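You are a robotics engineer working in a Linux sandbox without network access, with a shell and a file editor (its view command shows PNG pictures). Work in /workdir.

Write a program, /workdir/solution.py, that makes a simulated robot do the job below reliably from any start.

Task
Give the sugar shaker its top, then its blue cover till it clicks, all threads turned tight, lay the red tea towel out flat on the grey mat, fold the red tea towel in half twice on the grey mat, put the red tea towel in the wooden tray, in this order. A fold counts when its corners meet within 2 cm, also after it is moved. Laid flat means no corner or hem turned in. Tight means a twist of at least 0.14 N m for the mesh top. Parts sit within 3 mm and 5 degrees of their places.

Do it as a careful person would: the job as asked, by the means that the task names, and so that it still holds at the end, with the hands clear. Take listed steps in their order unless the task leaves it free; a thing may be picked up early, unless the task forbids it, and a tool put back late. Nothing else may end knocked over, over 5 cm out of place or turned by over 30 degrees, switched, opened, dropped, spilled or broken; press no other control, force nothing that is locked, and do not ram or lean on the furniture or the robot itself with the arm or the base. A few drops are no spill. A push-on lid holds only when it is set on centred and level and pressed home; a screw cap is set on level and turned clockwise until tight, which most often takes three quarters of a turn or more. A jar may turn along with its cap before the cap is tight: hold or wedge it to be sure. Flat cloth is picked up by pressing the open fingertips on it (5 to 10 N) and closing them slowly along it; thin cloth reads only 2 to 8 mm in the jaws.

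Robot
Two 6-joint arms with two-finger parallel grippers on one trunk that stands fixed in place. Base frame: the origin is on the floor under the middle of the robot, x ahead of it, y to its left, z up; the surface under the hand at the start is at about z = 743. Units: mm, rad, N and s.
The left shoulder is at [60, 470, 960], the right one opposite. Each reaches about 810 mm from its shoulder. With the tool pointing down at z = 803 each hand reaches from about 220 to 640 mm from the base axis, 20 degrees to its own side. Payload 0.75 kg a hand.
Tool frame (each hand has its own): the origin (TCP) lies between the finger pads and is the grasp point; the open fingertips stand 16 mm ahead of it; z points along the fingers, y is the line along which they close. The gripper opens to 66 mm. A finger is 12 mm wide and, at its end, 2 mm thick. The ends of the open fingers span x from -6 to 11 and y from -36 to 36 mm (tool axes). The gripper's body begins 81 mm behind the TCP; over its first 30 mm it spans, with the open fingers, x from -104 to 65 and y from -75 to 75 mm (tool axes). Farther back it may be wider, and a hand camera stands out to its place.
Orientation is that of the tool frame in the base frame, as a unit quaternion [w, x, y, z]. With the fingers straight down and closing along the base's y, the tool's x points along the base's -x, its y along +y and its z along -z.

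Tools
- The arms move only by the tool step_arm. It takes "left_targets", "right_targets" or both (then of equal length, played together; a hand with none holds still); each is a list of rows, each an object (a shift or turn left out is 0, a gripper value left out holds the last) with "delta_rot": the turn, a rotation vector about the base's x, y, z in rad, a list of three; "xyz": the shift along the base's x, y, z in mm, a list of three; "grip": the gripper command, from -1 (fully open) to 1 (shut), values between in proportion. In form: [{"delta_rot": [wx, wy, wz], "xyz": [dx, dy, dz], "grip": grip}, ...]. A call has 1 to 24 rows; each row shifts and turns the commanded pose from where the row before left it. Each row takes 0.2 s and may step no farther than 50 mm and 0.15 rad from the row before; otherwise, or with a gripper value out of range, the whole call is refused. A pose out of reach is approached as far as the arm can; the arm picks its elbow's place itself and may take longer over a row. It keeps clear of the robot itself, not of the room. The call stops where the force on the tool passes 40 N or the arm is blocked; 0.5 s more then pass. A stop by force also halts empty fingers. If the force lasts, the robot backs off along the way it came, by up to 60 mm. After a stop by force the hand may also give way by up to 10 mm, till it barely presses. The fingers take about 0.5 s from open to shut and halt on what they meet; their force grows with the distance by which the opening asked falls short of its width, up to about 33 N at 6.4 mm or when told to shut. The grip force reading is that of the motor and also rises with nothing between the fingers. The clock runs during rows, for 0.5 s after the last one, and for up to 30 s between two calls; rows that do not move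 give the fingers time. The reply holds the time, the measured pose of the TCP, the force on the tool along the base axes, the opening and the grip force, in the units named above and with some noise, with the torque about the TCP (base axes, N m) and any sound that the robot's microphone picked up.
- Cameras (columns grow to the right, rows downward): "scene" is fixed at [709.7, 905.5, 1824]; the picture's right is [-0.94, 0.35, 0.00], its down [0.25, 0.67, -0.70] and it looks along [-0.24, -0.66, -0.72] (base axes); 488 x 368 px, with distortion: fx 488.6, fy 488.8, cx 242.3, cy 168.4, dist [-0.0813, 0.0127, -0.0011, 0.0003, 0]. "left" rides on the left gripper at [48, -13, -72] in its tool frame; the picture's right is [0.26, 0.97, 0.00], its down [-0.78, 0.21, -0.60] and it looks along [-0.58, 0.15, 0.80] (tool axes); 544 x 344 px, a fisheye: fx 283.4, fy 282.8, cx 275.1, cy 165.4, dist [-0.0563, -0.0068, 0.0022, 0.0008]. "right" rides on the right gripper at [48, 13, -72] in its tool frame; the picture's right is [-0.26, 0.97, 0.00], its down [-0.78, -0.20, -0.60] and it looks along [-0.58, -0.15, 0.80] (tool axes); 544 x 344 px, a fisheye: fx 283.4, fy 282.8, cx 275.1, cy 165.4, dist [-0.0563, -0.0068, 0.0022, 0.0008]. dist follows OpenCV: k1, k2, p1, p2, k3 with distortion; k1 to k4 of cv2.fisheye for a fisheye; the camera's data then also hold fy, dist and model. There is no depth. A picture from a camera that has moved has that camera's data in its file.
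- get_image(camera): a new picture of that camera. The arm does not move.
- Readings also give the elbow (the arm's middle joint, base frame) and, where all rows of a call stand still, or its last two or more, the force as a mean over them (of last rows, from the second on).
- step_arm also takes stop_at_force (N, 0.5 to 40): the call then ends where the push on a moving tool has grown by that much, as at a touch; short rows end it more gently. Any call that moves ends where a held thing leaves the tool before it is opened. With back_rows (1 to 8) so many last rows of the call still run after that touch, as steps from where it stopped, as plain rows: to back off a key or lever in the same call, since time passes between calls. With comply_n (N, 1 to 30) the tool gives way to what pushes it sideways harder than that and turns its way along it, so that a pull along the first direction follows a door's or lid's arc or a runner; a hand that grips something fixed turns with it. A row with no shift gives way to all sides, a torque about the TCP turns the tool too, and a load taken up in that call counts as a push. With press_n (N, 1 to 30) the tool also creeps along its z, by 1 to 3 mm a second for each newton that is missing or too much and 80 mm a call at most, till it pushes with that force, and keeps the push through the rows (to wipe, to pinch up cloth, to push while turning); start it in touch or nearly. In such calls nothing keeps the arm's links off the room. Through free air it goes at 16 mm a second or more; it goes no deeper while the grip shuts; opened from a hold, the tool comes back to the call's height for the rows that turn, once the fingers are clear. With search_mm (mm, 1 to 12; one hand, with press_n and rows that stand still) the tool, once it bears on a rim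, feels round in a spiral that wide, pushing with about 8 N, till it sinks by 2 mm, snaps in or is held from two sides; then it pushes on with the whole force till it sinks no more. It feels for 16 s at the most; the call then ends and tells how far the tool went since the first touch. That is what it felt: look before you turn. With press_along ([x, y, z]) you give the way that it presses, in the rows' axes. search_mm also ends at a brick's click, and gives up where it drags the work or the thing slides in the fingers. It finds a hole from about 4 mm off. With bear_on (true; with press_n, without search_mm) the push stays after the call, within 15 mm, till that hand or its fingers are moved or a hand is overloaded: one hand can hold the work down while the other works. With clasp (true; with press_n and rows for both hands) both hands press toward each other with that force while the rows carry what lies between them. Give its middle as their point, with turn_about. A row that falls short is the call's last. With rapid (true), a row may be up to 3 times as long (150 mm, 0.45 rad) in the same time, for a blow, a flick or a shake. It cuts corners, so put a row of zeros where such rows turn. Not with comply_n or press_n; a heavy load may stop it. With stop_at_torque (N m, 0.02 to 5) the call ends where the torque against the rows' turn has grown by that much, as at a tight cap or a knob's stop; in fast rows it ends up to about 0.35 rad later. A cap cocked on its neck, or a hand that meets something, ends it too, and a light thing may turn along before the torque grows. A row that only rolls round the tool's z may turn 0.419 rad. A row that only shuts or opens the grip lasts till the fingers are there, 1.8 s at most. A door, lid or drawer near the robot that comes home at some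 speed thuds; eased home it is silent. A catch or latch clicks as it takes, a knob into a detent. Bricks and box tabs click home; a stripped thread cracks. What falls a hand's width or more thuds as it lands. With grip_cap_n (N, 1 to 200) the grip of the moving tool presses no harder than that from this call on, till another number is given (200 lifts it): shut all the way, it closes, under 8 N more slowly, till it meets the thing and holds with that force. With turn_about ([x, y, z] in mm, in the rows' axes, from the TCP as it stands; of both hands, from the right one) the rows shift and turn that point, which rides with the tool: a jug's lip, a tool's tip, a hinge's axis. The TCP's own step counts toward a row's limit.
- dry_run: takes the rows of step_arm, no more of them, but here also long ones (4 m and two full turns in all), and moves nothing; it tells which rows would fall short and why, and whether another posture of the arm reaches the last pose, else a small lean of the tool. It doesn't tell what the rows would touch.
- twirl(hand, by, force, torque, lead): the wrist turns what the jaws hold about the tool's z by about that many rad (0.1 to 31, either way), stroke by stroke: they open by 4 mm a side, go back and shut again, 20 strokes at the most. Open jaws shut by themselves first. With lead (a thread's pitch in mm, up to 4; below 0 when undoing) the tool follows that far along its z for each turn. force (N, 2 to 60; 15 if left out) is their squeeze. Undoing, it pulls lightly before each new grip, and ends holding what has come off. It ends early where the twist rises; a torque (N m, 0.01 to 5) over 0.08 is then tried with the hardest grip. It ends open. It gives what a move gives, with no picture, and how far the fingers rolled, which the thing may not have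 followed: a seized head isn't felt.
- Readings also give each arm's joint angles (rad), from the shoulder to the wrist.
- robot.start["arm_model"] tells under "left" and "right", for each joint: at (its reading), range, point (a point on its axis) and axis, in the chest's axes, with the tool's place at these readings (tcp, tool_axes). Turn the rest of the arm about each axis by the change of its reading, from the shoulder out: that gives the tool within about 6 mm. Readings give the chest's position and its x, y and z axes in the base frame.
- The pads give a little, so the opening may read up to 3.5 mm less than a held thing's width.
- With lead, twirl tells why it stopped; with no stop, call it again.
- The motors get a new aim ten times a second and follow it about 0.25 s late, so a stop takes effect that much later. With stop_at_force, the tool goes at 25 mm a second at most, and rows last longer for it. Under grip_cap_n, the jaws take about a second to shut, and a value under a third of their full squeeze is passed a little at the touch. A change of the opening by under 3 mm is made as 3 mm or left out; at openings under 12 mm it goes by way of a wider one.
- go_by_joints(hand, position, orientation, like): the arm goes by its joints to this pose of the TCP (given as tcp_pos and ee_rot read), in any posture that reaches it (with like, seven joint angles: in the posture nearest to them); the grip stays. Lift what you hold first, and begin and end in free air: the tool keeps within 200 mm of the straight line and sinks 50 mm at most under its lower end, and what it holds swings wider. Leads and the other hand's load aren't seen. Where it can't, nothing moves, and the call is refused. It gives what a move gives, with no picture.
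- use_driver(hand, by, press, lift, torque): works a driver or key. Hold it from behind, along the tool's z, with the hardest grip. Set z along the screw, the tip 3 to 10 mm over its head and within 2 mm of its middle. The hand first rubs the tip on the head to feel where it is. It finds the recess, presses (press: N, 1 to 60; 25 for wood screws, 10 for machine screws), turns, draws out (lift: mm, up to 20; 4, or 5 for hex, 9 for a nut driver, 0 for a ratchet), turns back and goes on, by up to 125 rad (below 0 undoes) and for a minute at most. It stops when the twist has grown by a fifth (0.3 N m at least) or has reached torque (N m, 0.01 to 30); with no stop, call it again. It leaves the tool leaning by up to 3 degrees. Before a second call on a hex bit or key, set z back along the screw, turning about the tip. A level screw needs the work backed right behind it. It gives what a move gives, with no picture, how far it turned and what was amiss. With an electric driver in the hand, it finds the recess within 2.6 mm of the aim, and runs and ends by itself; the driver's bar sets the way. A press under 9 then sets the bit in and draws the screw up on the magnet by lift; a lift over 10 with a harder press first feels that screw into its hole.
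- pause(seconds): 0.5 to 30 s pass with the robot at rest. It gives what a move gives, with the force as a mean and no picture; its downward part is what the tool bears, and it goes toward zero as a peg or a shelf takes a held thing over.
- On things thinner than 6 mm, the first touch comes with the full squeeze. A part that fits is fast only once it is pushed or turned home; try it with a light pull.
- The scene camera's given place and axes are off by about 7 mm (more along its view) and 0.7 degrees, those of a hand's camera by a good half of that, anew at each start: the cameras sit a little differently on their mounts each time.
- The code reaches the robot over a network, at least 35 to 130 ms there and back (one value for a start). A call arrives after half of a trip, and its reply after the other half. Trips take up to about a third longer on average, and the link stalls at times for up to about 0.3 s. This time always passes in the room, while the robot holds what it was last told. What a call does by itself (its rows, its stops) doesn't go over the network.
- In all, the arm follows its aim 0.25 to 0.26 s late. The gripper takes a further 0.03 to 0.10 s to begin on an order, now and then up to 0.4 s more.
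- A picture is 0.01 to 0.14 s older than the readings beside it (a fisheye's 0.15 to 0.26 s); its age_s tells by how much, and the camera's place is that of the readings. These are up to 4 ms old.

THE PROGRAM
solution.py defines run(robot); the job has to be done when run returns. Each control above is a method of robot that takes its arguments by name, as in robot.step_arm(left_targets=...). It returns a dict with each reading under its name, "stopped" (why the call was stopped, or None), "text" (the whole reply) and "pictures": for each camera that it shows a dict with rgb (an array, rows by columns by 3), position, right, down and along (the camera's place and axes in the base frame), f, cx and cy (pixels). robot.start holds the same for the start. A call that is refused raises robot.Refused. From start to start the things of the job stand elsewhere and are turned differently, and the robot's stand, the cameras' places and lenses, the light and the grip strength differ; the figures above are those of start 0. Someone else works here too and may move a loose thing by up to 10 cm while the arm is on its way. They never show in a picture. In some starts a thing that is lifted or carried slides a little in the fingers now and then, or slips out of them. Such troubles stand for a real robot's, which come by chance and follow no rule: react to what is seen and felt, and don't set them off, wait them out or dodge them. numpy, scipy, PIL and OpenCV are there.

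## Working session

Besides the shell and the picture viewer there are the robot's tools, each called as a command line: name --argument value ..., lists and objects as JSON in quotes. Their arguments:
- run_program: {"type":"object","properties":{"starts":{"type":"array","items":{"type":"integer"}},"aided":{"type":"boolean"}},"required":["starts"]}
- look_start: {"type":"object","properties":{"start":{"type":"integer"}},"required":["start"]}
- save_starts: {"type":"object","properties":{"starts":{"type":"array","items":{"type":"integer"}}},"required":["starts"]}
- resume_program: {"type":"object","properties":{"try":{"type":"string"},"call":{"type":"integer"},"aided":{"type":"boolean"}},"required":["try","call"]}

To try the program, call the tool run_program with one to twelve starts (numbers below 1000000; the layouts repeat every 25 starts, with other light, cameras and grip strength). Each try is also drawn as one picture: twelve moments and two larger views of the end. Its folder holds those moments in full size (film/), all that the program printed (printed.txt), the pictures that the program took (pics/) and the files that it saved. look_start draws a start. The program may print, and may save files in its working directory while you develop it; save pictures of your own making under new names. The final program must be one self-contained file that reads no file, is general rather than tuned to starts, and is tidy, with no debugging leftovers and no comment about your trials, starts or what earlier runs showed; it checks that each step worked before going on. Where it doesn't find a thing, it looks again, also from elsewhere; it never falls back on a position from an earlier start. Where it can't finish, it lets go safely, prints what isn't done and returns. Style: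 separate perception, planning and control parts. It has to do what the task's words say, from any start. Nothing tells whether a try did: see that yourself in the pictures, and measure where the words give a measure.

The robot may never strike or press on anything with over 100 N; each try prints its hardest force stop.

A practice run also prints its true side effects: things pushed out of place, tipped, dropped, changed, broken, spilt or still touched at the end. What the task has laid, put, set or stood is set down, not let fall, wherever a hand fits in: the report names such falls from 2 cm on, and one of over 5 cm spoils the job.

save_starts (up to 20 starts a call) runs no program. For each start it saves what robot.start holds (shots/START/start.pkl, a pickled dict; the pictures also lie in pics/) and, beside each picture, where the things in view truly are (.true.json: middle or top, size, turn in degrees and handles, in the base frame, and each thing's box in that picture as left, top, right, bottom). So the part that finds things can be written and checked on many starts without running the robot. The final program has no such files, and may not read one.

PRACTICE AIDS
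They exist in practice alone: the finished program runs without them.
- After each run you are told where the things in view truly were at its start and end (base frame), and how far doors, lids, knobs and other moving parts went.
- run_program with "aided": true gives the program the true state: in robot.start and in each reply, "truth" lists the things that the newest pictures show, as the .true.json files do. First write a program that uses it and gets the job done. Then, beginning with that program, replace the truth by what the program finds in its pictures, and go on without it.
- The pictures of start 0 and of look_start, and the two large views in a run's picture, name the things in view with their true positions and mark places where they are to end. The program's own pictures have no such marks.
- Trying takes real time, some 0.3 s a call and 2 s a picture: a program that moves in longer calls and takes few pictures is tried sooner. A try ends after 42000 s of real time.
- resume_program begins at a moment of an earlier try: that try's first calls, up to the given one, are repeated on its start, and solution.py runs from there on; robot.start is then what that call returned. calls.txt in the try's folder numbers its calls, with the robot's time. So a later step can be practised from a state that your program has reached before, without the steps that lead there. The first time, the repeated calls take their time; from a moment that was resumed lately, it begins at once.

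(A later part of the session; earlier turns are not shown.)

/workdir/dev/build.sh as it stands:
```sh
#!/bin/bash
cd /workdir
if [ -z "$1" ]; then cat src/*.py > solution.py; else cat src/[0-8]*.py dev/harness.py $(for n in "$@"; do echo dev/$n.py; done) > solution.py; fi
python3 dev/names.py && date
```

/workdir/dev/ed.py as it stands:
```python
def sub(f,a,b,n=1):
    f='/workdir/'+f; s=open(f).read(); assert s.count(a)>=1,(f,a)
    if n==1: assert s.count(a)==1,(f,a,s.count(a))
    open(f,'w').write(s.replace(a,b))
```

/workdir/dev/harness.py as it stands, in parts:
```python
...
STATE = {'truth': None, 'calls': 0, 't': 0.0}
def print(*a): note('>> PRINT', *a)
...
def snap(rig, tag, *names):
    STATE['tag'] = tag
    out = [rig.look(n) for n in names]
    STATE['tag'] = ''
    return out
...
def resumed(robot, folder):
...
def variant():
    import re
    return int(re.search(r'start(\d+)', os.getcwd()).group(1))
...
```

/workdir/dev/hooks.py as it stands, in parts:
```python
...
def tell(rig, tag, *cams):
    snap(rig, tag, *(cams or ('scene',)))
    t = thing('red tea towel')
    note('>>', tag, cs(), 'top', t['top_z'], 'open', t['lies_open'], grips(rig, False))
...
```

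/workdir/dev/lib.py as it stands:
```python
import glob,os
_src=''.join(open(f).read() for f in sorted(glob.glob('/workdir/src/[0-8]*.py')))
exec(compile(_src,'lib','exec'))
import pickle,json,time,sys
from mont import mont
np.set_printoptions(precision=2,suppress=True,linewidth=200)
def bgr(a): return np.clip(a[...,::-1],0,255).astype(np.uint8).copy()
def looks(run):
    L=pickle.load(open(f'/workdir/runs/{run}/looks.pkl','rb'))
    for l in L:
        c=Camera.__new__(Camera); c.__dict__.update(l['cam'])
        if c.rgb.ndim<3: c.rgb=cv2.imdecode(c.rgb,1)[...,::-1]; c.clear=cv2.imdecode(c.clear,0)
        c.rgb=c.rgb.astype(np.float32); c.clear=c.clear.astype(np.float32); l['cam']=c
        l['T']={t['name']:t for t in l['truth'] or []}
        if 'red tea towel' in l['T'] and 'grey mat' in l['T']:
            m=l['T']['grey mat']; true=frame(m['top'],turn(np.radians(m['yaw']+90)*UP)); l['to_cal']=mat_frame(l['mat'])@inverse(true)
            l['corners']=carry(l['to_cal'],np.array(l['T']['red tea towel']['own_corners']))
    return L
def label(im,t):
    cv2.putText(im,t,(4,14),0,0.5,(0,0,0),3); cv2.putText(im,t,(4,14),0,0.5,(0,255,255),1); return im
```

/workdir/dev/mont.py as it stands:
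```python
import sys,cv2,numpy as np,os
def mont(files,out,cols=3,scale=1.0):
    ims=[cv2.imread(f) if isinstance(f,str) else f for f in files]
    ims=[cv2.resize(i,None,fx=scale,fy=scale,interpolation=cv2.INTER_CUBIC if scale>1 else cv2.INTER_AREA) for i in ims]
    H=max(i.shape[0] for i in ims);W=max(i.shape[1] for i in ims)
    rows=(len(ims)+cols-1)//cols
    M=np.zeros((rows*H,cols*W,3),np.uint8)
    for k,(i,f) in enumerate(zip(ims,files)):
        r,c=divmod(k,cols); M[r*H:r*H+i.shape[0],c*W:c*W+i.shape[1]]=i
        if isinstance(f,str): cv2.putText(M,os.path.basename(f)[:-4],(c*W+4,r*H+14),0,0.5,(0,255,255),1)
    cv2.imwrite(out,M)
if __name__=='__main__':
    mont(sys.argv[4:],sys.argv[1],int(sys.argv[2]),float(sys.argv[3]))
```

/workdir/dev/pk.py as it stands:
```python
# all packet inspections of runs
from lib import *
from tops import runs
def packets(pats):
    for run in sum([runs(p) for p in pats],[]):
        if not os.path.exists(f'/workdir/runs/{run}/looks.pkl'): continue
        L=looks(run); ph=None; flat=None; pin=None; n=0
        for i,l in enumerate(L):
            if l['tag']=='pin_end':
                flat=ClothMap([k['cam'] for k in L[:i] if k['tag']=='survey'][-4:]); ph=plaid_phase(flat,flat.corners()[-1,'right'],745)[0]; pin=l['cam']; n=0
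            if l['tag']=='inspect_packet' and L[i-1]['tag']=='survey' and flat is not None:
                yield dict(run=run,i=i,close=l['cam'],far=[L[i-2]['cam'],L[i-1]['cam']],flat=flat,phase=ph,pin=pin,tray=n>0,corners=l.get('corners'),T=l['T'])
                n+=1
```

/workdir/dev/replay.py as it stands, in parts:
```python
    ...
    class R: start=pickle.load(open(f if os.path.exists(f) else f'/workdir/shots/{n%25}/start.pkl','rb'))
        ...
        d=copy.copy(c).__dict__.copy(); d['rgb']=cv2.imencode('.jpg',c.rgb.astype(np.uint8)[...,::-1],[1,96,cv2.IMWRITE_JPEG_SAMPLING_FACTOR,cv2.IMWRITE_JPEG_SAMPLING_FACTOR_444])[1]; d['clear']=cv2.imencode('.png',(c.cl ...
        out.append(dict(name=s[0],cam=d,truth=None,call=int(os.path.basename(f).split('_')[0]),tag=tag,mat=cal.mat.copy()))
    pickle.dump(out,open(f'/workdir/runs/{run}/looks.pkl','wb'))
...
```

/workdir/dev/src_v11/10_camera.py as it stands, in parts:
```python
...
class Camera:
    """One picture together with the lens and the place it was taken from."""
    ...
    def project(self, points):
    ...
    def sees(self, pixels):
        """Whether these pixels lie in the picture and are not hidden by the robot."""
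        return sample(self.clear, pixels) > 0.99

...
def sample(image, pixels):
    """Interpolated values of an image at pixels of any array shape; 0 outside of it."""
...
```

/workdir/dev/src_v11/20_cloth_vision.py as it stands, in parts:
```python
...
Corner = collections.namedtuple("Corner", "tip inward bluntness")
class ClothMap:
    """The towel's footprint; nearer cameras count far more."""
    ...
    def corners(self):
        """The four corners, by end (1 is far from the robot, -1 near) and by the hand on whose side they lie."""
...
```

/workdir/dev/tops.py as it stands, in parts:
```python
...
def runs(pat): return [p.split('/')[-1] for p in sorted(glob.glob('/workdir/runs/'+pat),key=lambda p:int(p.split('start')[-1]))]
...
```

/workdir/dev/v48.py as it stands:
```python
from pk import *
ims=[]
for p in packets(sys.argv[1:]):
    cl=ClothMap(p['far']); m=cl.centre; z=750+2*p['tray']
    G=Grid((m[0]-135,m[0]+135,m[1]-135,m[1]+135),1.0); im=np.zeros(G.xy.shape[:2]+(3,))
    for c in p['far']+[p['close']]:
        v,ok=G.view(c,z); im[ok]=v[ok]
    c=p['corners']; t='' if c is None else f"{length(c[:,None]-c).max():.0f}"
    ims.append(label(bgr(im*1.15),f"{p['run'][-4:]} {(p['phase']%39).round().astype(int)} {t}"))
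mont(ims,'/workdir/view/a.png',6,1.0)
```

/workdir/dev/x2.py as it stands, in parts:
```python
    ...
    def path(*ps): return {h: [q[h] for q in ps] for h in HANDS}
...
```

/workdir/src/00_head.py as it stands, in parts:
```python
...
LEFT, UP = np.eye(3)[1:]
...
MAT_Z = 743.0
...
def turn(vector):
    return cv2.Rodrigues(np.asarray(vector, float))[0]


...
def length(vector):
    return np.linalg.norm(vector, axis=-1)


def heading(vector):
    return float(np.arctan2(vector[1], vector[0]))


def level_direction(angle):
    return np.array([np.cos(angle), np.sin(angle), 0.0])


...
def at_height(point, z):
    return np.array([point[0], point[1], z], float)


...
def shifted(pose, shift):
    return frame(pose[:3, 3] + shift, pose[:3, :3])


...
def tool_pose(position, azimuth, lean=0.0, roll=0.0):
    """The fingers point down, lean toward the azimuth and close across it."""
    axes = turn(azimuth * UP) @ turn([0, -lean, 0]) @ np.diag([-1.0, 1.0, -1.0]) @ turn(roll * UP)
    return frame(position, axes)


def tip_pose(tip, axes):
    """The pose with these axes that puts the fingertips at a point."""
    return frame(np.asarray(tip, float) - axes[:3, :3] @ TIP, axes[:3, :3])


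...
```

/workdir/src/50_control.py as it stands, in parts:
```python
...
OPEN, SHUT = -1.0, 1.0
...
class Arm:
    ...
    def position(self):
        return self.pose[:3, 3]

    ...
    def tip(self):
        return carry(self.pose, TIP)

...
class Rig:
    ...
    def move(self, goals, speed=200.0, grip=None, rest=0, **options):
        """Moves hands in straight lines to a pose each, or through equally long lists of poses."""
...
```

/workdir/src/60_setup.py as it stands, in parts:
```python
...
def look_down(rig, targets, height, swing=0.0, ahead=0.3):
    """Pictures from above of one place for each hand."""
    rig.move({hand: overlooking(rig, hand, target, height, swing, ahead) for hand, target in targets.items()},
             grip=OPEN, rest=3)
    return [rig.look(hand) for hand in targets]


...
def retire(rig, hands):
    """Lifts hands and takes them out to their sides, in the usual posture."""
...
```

View /workdir/view/a.png

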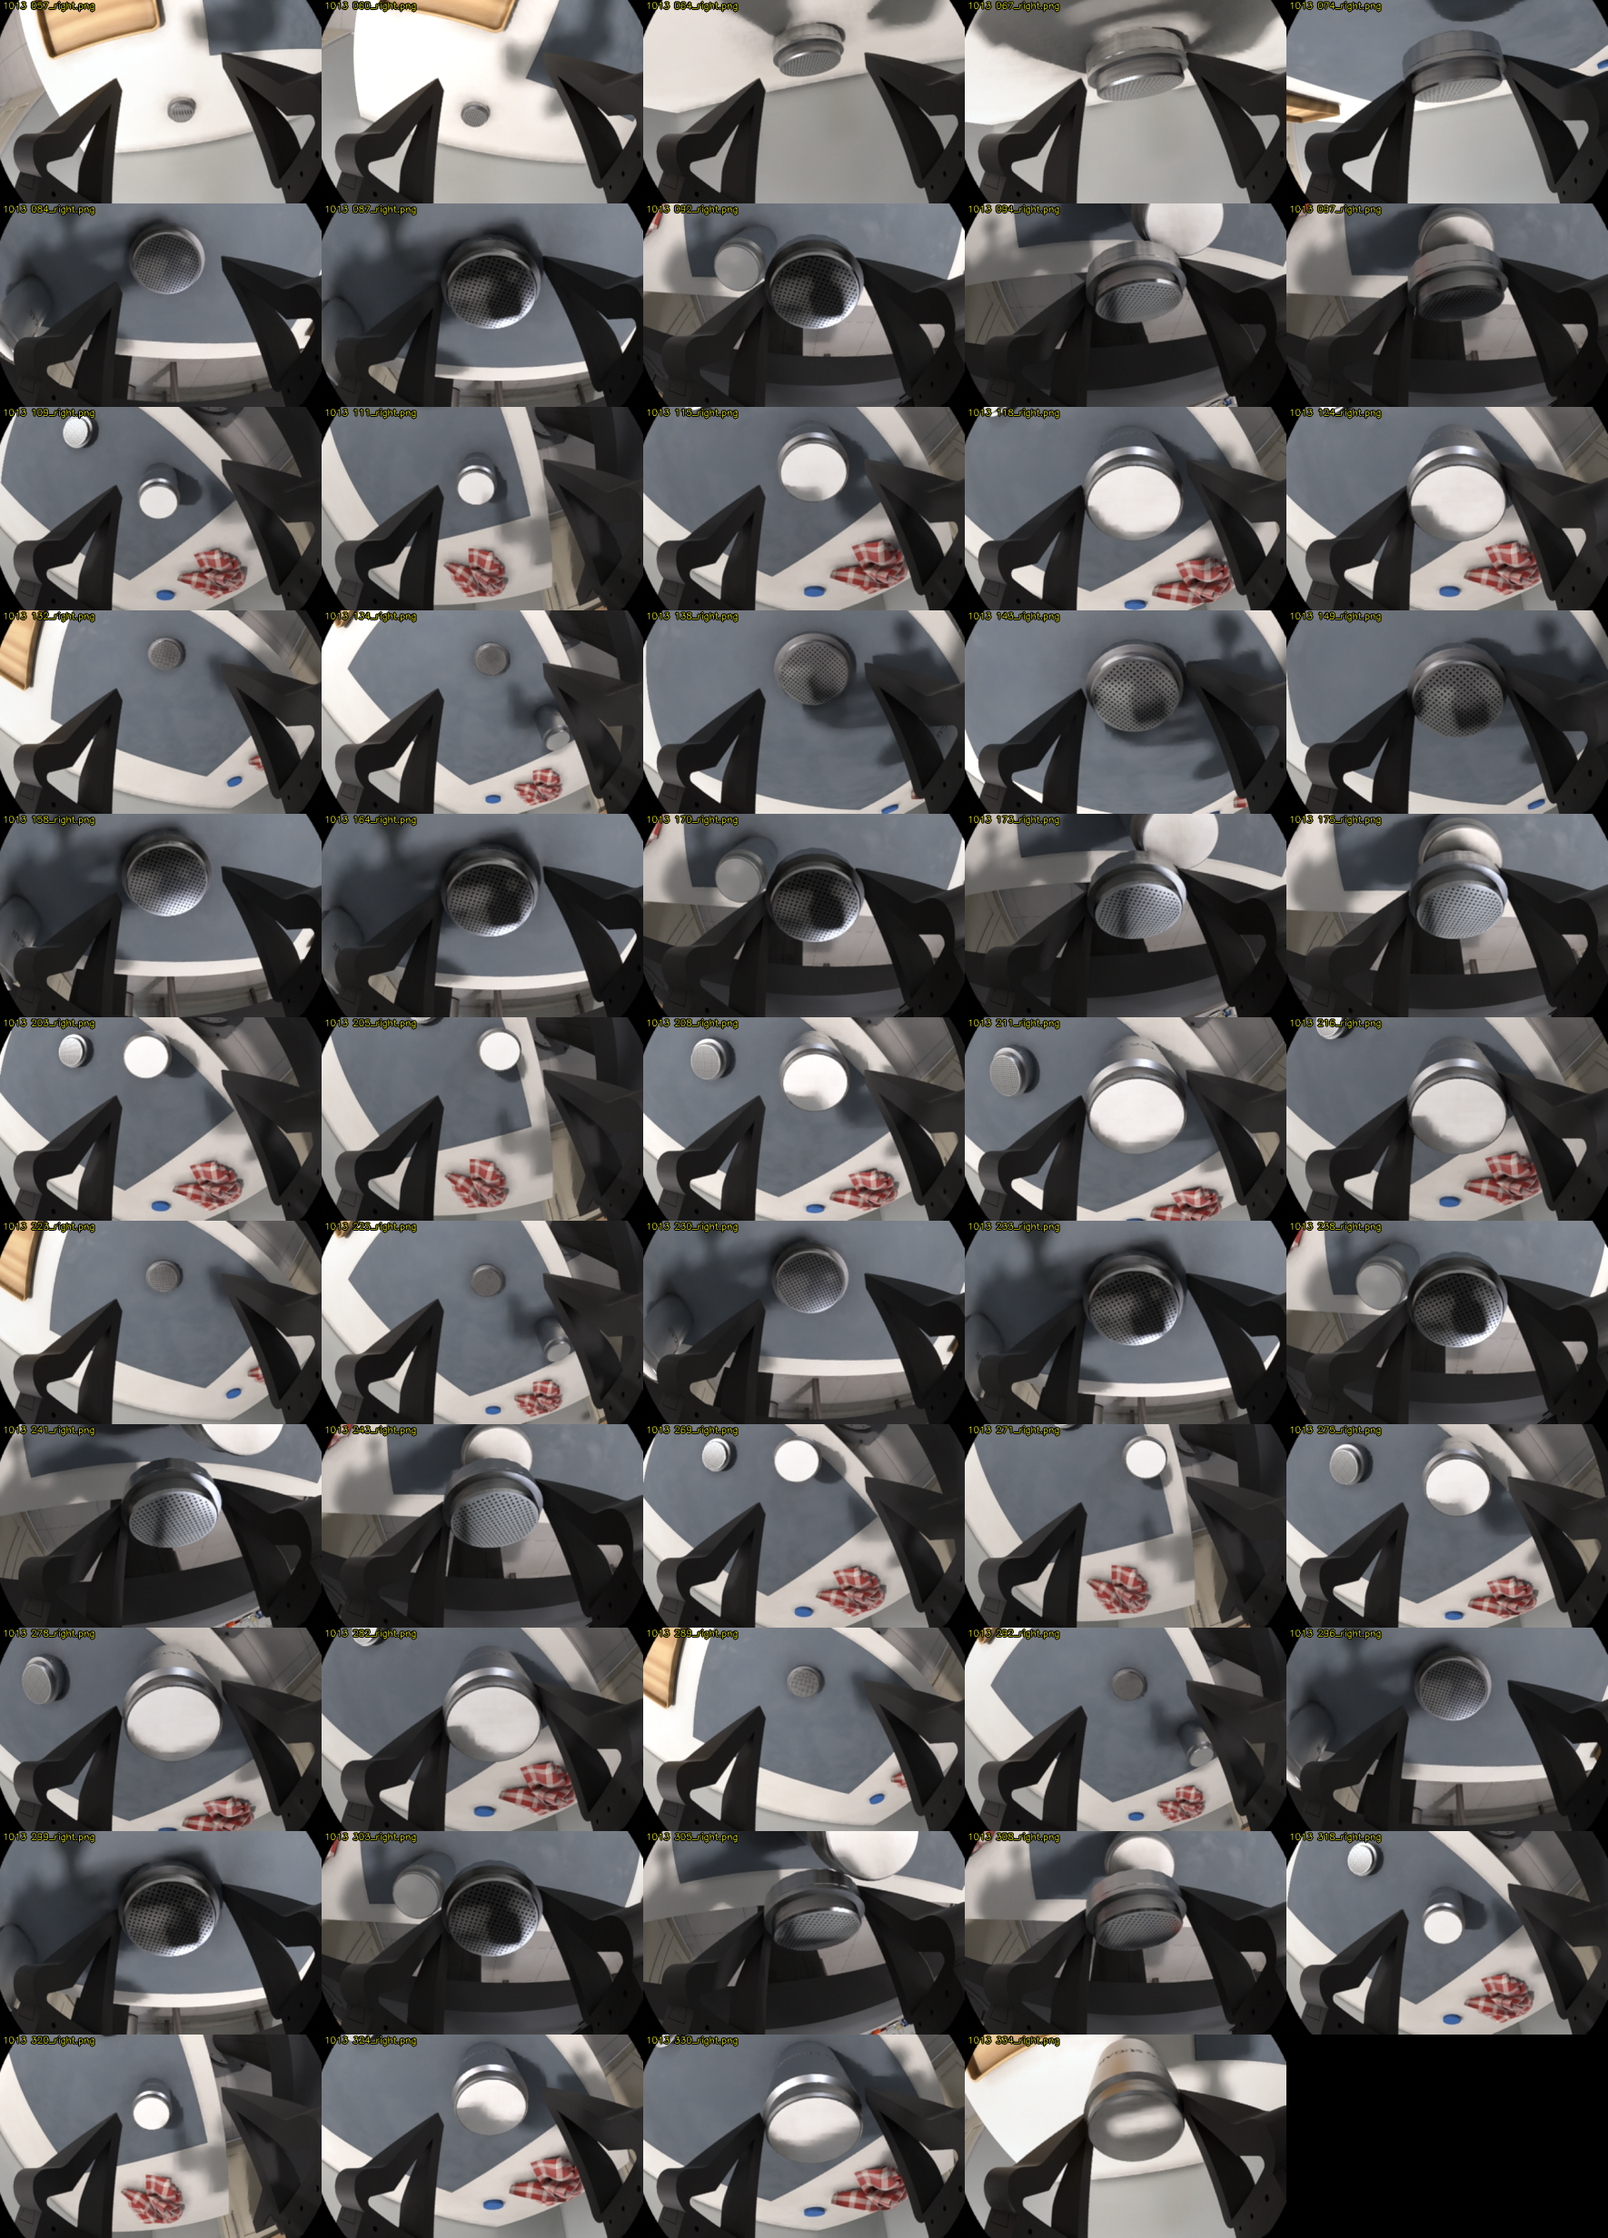

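```bash
cd /workdir/dev && rm -f ../view/a.png && sed -i "s/if l\['tag'\]=='pin_end':/if l['tag']=='pin_end' and any(k['tag']=='take_upper_flap' for k in L[:i]):/" pk.py && python3 v48.py '070*'
```

```text
(no output)
```

View /workdir/view/a.png

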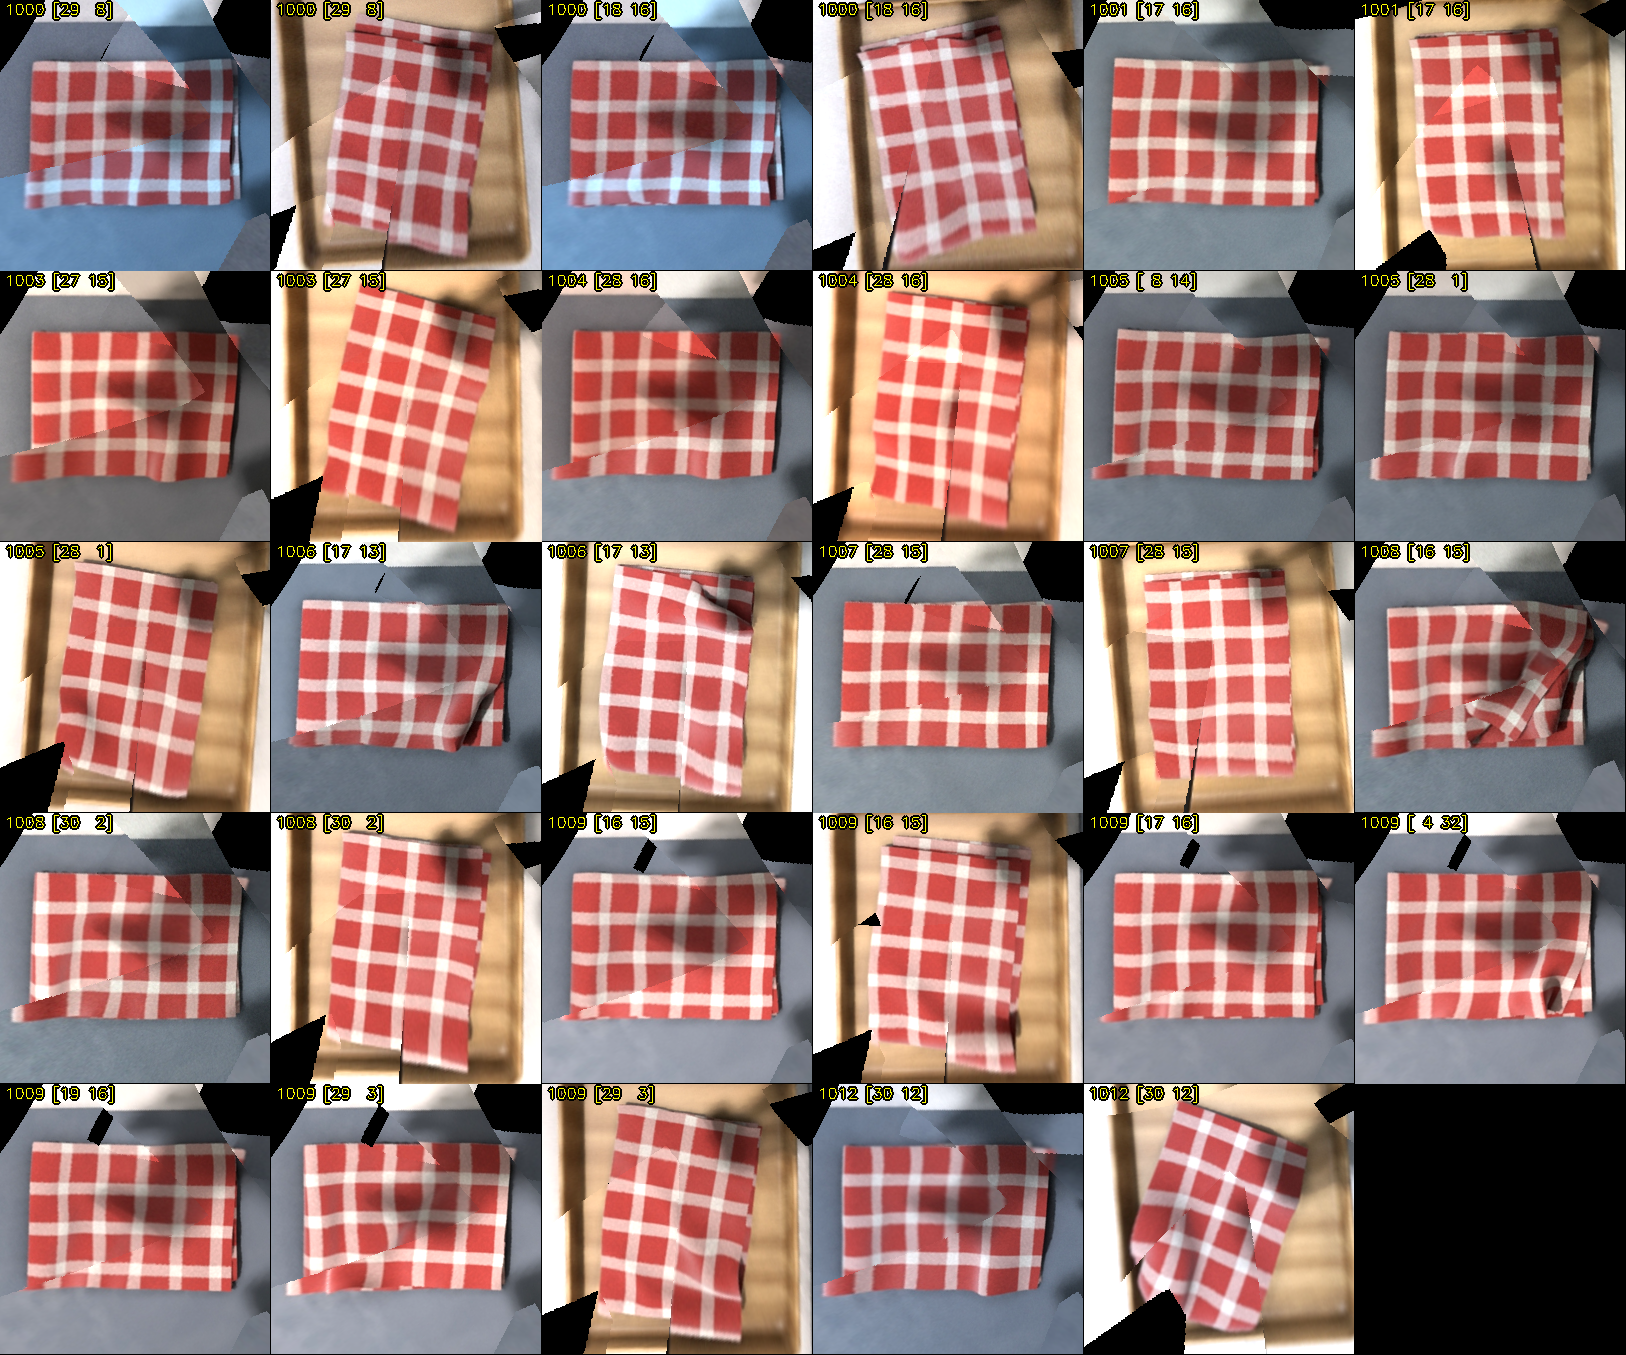

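```bash
cd /workdir/dev && python3 - <<'E'
from ed import sub
import os; os.chdir('/workdir')
sub('dev/replay.py',"    out=[]\n","""    out=[]
    pickle.dump(dict(start=R.start,offsets=cal.offsets,mounts=cal.mounts,mat=cal.mat),open(f'/workdir/runs/{run}/cal.pkl','wb'))
    calls=dict(zip(fs,[int(l.split()[0]) for l in open(f'/workdir/runs/{run}/calls.txt') if 'get_image' in l]))
""")
sub('dev/replay.py',"call=int(os.path.basename(f).split('_')[0])","call=calls[f]")
E
python3 replay.py '070_start100[013-9]' 070_start1012 >/dev/null; python3 -c "
from lib import *
for s in (1012,1006,1003,1004):
  print(s,[(l['tag'][:4],l['call']) for l in looks(f'070_start{s}')[-14:]])
"
cat > r2.py <<'E'
LIMIT = 5000
def experiment(robot):
    rig = resumed(robot, V[0] + '_start' + str(variant()))
    tell(rig, 'start')
    c = corners(); tip = at_height(np.median(c, 0), MAT_Z)
    retire(rig, ['right'])
    arm = rig.arms['left']
    for az in (-1.57, -2.2):
        for lean, h in ((0.3, 25), (0.6, 16), (0.85, 16)):
            pose = tip_pose(tip + h * UP - 5 * level_direction(az) - [15, 0, 0], tool_pose(np.zeros(3), az, lean))
            if lean == 0.3: rig.move({'left': shifted(pose, 60 * UP)}, grip=OPEN)
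            rig.move({'left': pose}, rest=3, speed=100)
            snap(rig, 'side', 'left')
    for swing in (-0.5, 0.5):
        STATE['tag'] = 'stereo'
        look_down(rig, {'left': tip - [50, 50, 0]}, 150.0, swing, 0.1)
    tell(rig, 'end')
E
echo 070 > variant; ./build.sh hooks hooks2 r2
```

```text
1012 [('surv', 331), ('surv', 332), ('pin_', 347), ('surv', 366), ('surv', 368), ('insp', 370), ('scen', 374), ('find', 376), ('find', 378), ('find', 393), ('find', 395), ('surv', 397), ('surv', 399), ('insp', 401)]
1006 [('surv', 678), ('surv', 679), ('pin_', 695), ('surv', 714), ('surv', 716), ('insp', 718), ('scen', 722), ('find', 724), ('find', 726), ('find', 742), ('find', 744), ('surv', 746), ('surv', 748), ('insp', 750)]
1003 [('surv', 303), ('surv', 304), ('pin_', 318), ('surv', 340), ('surv', 342), ('insp', 344), ('scen', 348), ('find', 350), ('find', 352), ('find', 367), ('find', 369), ('surv', 371), ('surv', 373), ('insp', 375)]
1004 [('surv', 360), ('surv', 361), ('pin_', 377), ('surv', 396), ('surv', 398), ('insp', 400), ('scen', 404), ('find', 406), ('find', 408), ('find', 424), ('find', 426), ('surv', 428), ('surv', 430), ('insp', 432)]
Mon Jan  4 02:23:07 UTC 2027
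```

resume_program --try "070_start1012" --call 370 --aided true

```text
start 1012: the program ran to its end; ended at 607 s after 23 calls; force stops 0; side effects: none; picture: runs/072_start1012/film.png
truly, at the start (base frame, mm): shaker can middle [699.0, -238.0, 781.0], turned -120.0 degrees; mesh top middle [630.0, -412.0, 750.0], turned -67.0 degrees; blue cover middle [736.0, 317.0, 746.0], turned -56.0 degrees; red tea towel middle [428.0, 441.0, 762.0], its own corners [[390.0, 416.0, 742.0], [424.0, 328.0, 741.0], [496.0, 342.0, 770.0], [512.0, 543.0, 741.0]], 26% lying open; grey mat top [443.0, 40.0, 743.0], turned -90.0 degrees; linen tray top [407.0, -376.0, 745.0], turned -85.0 degrees; wooden tray middle [407.0, -376.0, 752.0], turned -85.0 degrees; tea towel middle [68.0, 1048.0, 913.0], its own corners [[-46.0, 881.0, 911.0], [-41.0, 883.0, 913.0], [-43.0, 890.0, 914.0], [-42.0, 894.0, 916.0]], 26% lying open
truly, at the end (base frame, mm): shaker can middle [699.0, -235.0, 781.0], turned -151.0 degrees; mesh top middle [699.0, -235.0, 822.0], turned 82.0 degrees; blue cover middle [699.0, -235.0, 832.0], turned -47.0 degrees; red tea towel middle [384.0, 93.0, 748.0], its own corners [[453.0, 185.0, 745.0], [404.0, 123.0, 747.0], [448.0, 188.0, 745.0], [447.0, 190.0, 744.0]], 25% lying open; grey mat top [443.0, 40.0, 743.0], turned -90.0 degrees; linen tray top [407.0, -376.0, 745.0], turned -85.0 degrees; wooden tray middle [407.0, -376.0, 752.0], turned -85.0 degrees
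```

```bash
cd /workdir/dev && cat > v49.py <<'E'
from lib import *
ims=[]
for run in sys.argv[4:]:
  for l in looks(run):
    if l['tag'] in sys.argv[3].split(','): ims.append(label(bgr(cv2.resize(l['cam'].rgb,(544,344))*1.1),f"{run[-4:]} {l['tag']} {l['call']} z{l['cam'].position[2]-743:.0f}"))
mont(ims,'/workdir/view/a.png',int(sys.argv[1]),float(sys.argv[2]))
E
rm ../view/a.png; python3 v49.py 3 1.0 side,stereo 072_start1012
```

```text
(no output)
```

View /workdir/view/a.png

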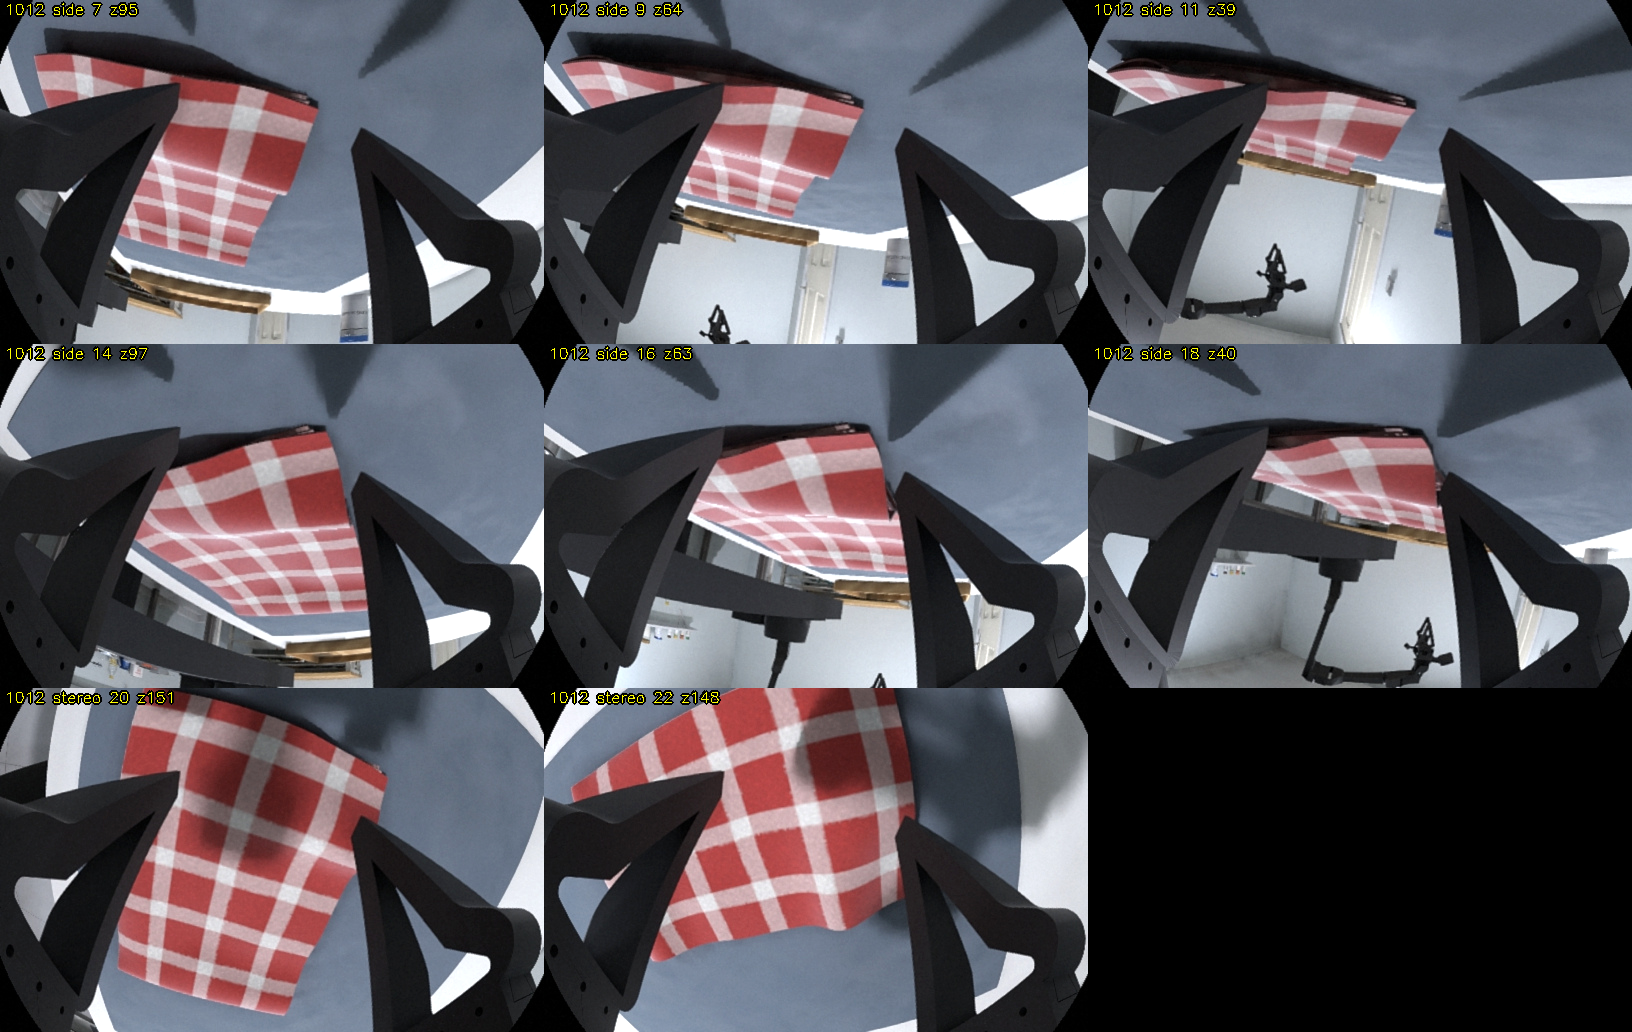

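```bash
cd /workdir/dev && cat > mkpk.py <<'E'
from pk import *
out=[]
def slim(c):
    d=copy.copy(c).__dict__.copy(); d['rgb']=c.rgb.astype(np.uint8); d['clear']=c.clear.astype(np.uint8); return d
f='/workdir/dev/packets.pkl'
if os.path.exists(f): out=pickle.load(open(f,'rb'))
have={p['run'] for p in out}
for pat in sys.argv[1:]:
  for run in runs(pat):
    if run in have: continue
    try:
      for p in packets([run]):
        try: cl=ClothMap(p['far']); cs=list(cl.corners().values())
        except Failure: continue
        d=np.array([-1,1.]) if p['tray'] else np.array([1,1.])
        cs.sort(key=lambda c:c.tip@d)
        fl=p['flat']; fc=fl.corners()
        out.append(dict(run=run,i=p['i'],cams=[slim(c) for c in p['far']+[p['close']]],tray=p['tray'],phase=p['phase'],corners=p['corners'],tips=[tuple(c) for c in cs],top=p['T'].get('red tea towel',{}).get('top_z')))
    except Exception as e: print(run,e)
pickle.dump(out,open(f,'wb')); print(len(out))
E
cat >> pk.py <<'E'
def stored():
    P=pickle.load(open('/workdir/dev/packets.pkl','rb'))
    for p in P:
        cams=[]
        for d in p['cams']:
            c=Camera.__new__(Camera); c.__dict__.update(d); c.rgb=c.rgb.astype(np.float32); c.clear=c.clear.astype(np.float32); cams.append(c)
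        c=p['corners']
        yield dict(p,cams=cams,tips=[Corner(*t) for t in p['tips']],true=None if c is None else length(c[:,None]-c).max())
E
time python3 mkpk.py '06[3-9]*' '070*'
cat > v50.py <<'E'
from pk import *
def relief(cameras, stack, z):
    axes = turn((heading(stack.inward) - np.pi / 4) * UP)[:, :2].T
    depths = np.mgrid[-10:120:1.5, -10:120:1.5].transpose(1,2,0)
    hs = np.arange(-6.0, 30.0, 1.0); costs=[]
    shades=[]
    for c in cameras:
        s=np.log(c.rgb[...,0]+10)-np.log(c.rgb[...,1]+10); shades.append(cv2.GaussianBlur(s,(0,0),0.7))
    B=lambda a,s=6:cv2.GaussianBlur(a.astype(np.float32),(0,0),s)
    for h in hs:
        pts=at_height(stack.tip,z+h)+depths@axes
        px=[c.project(pts) for c in cameras]; v=[sample(s,p) for s,p in zip(shades,px)]; ok=[c.sees(p) for c,p in zip(cameras,px)]
        v=[(a-B(a*o,3)/(B(o,3)+1e-3))*o for a,o in zip(v,ok)]
        num=den=0
        for a,b in itertools.combinations(range(3),2):
            w=ok[a]*ok[b]; num=num+B(w*v[a]*v[b]); den=den+np.sqrt(B(w*v[a]**2)*B(w*v[b]**2))
        costs.append(num/(den+1e-4))
    costs=np.array(costs); return hs[costs.argmax(0)],costs.max(0),axes,depths
if __name__=='__main__':
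  ims=[]
  for p in stored():
    if p['tray']!=int(sys.argv[1]) or p['run'][:3]<sys.argv[2] or p['run'][:3]>sys.argv[3]: continue
    st=p['tips'][-1]; z=743+2*p['tray']
    H,S,axes,dp=relief(p['cams'],st,z)
    im=bgr(sample(p['cams'][2].rgb,p['cams'][2].project(at_height(st.tip,z+5)+dp@axes))*1.15)
    hm=cv2.applyColorMap(np.clip(H*10,0,255).astype(np.uint8),cv2.COLORMAP_JET); hm[S<0.4]=0
    ims.append(label(cv2.resize(np.hstack([im,hm]),None,fx=1.5,fy=1.5),f"{p['run'][-4:]} {p['true'] and round(p['true'])}"))
  mont(ims,'/workdir/view/a.png',6,1.0)
E
rm ../view/a.png; time python3 v50.py 0 065 070
```

```text
88
real	0m37.174s
user	0m35.670s
sys	0m2.342s

real	0m3.682s
user	0m3.660s
sys	0m0.184s
```

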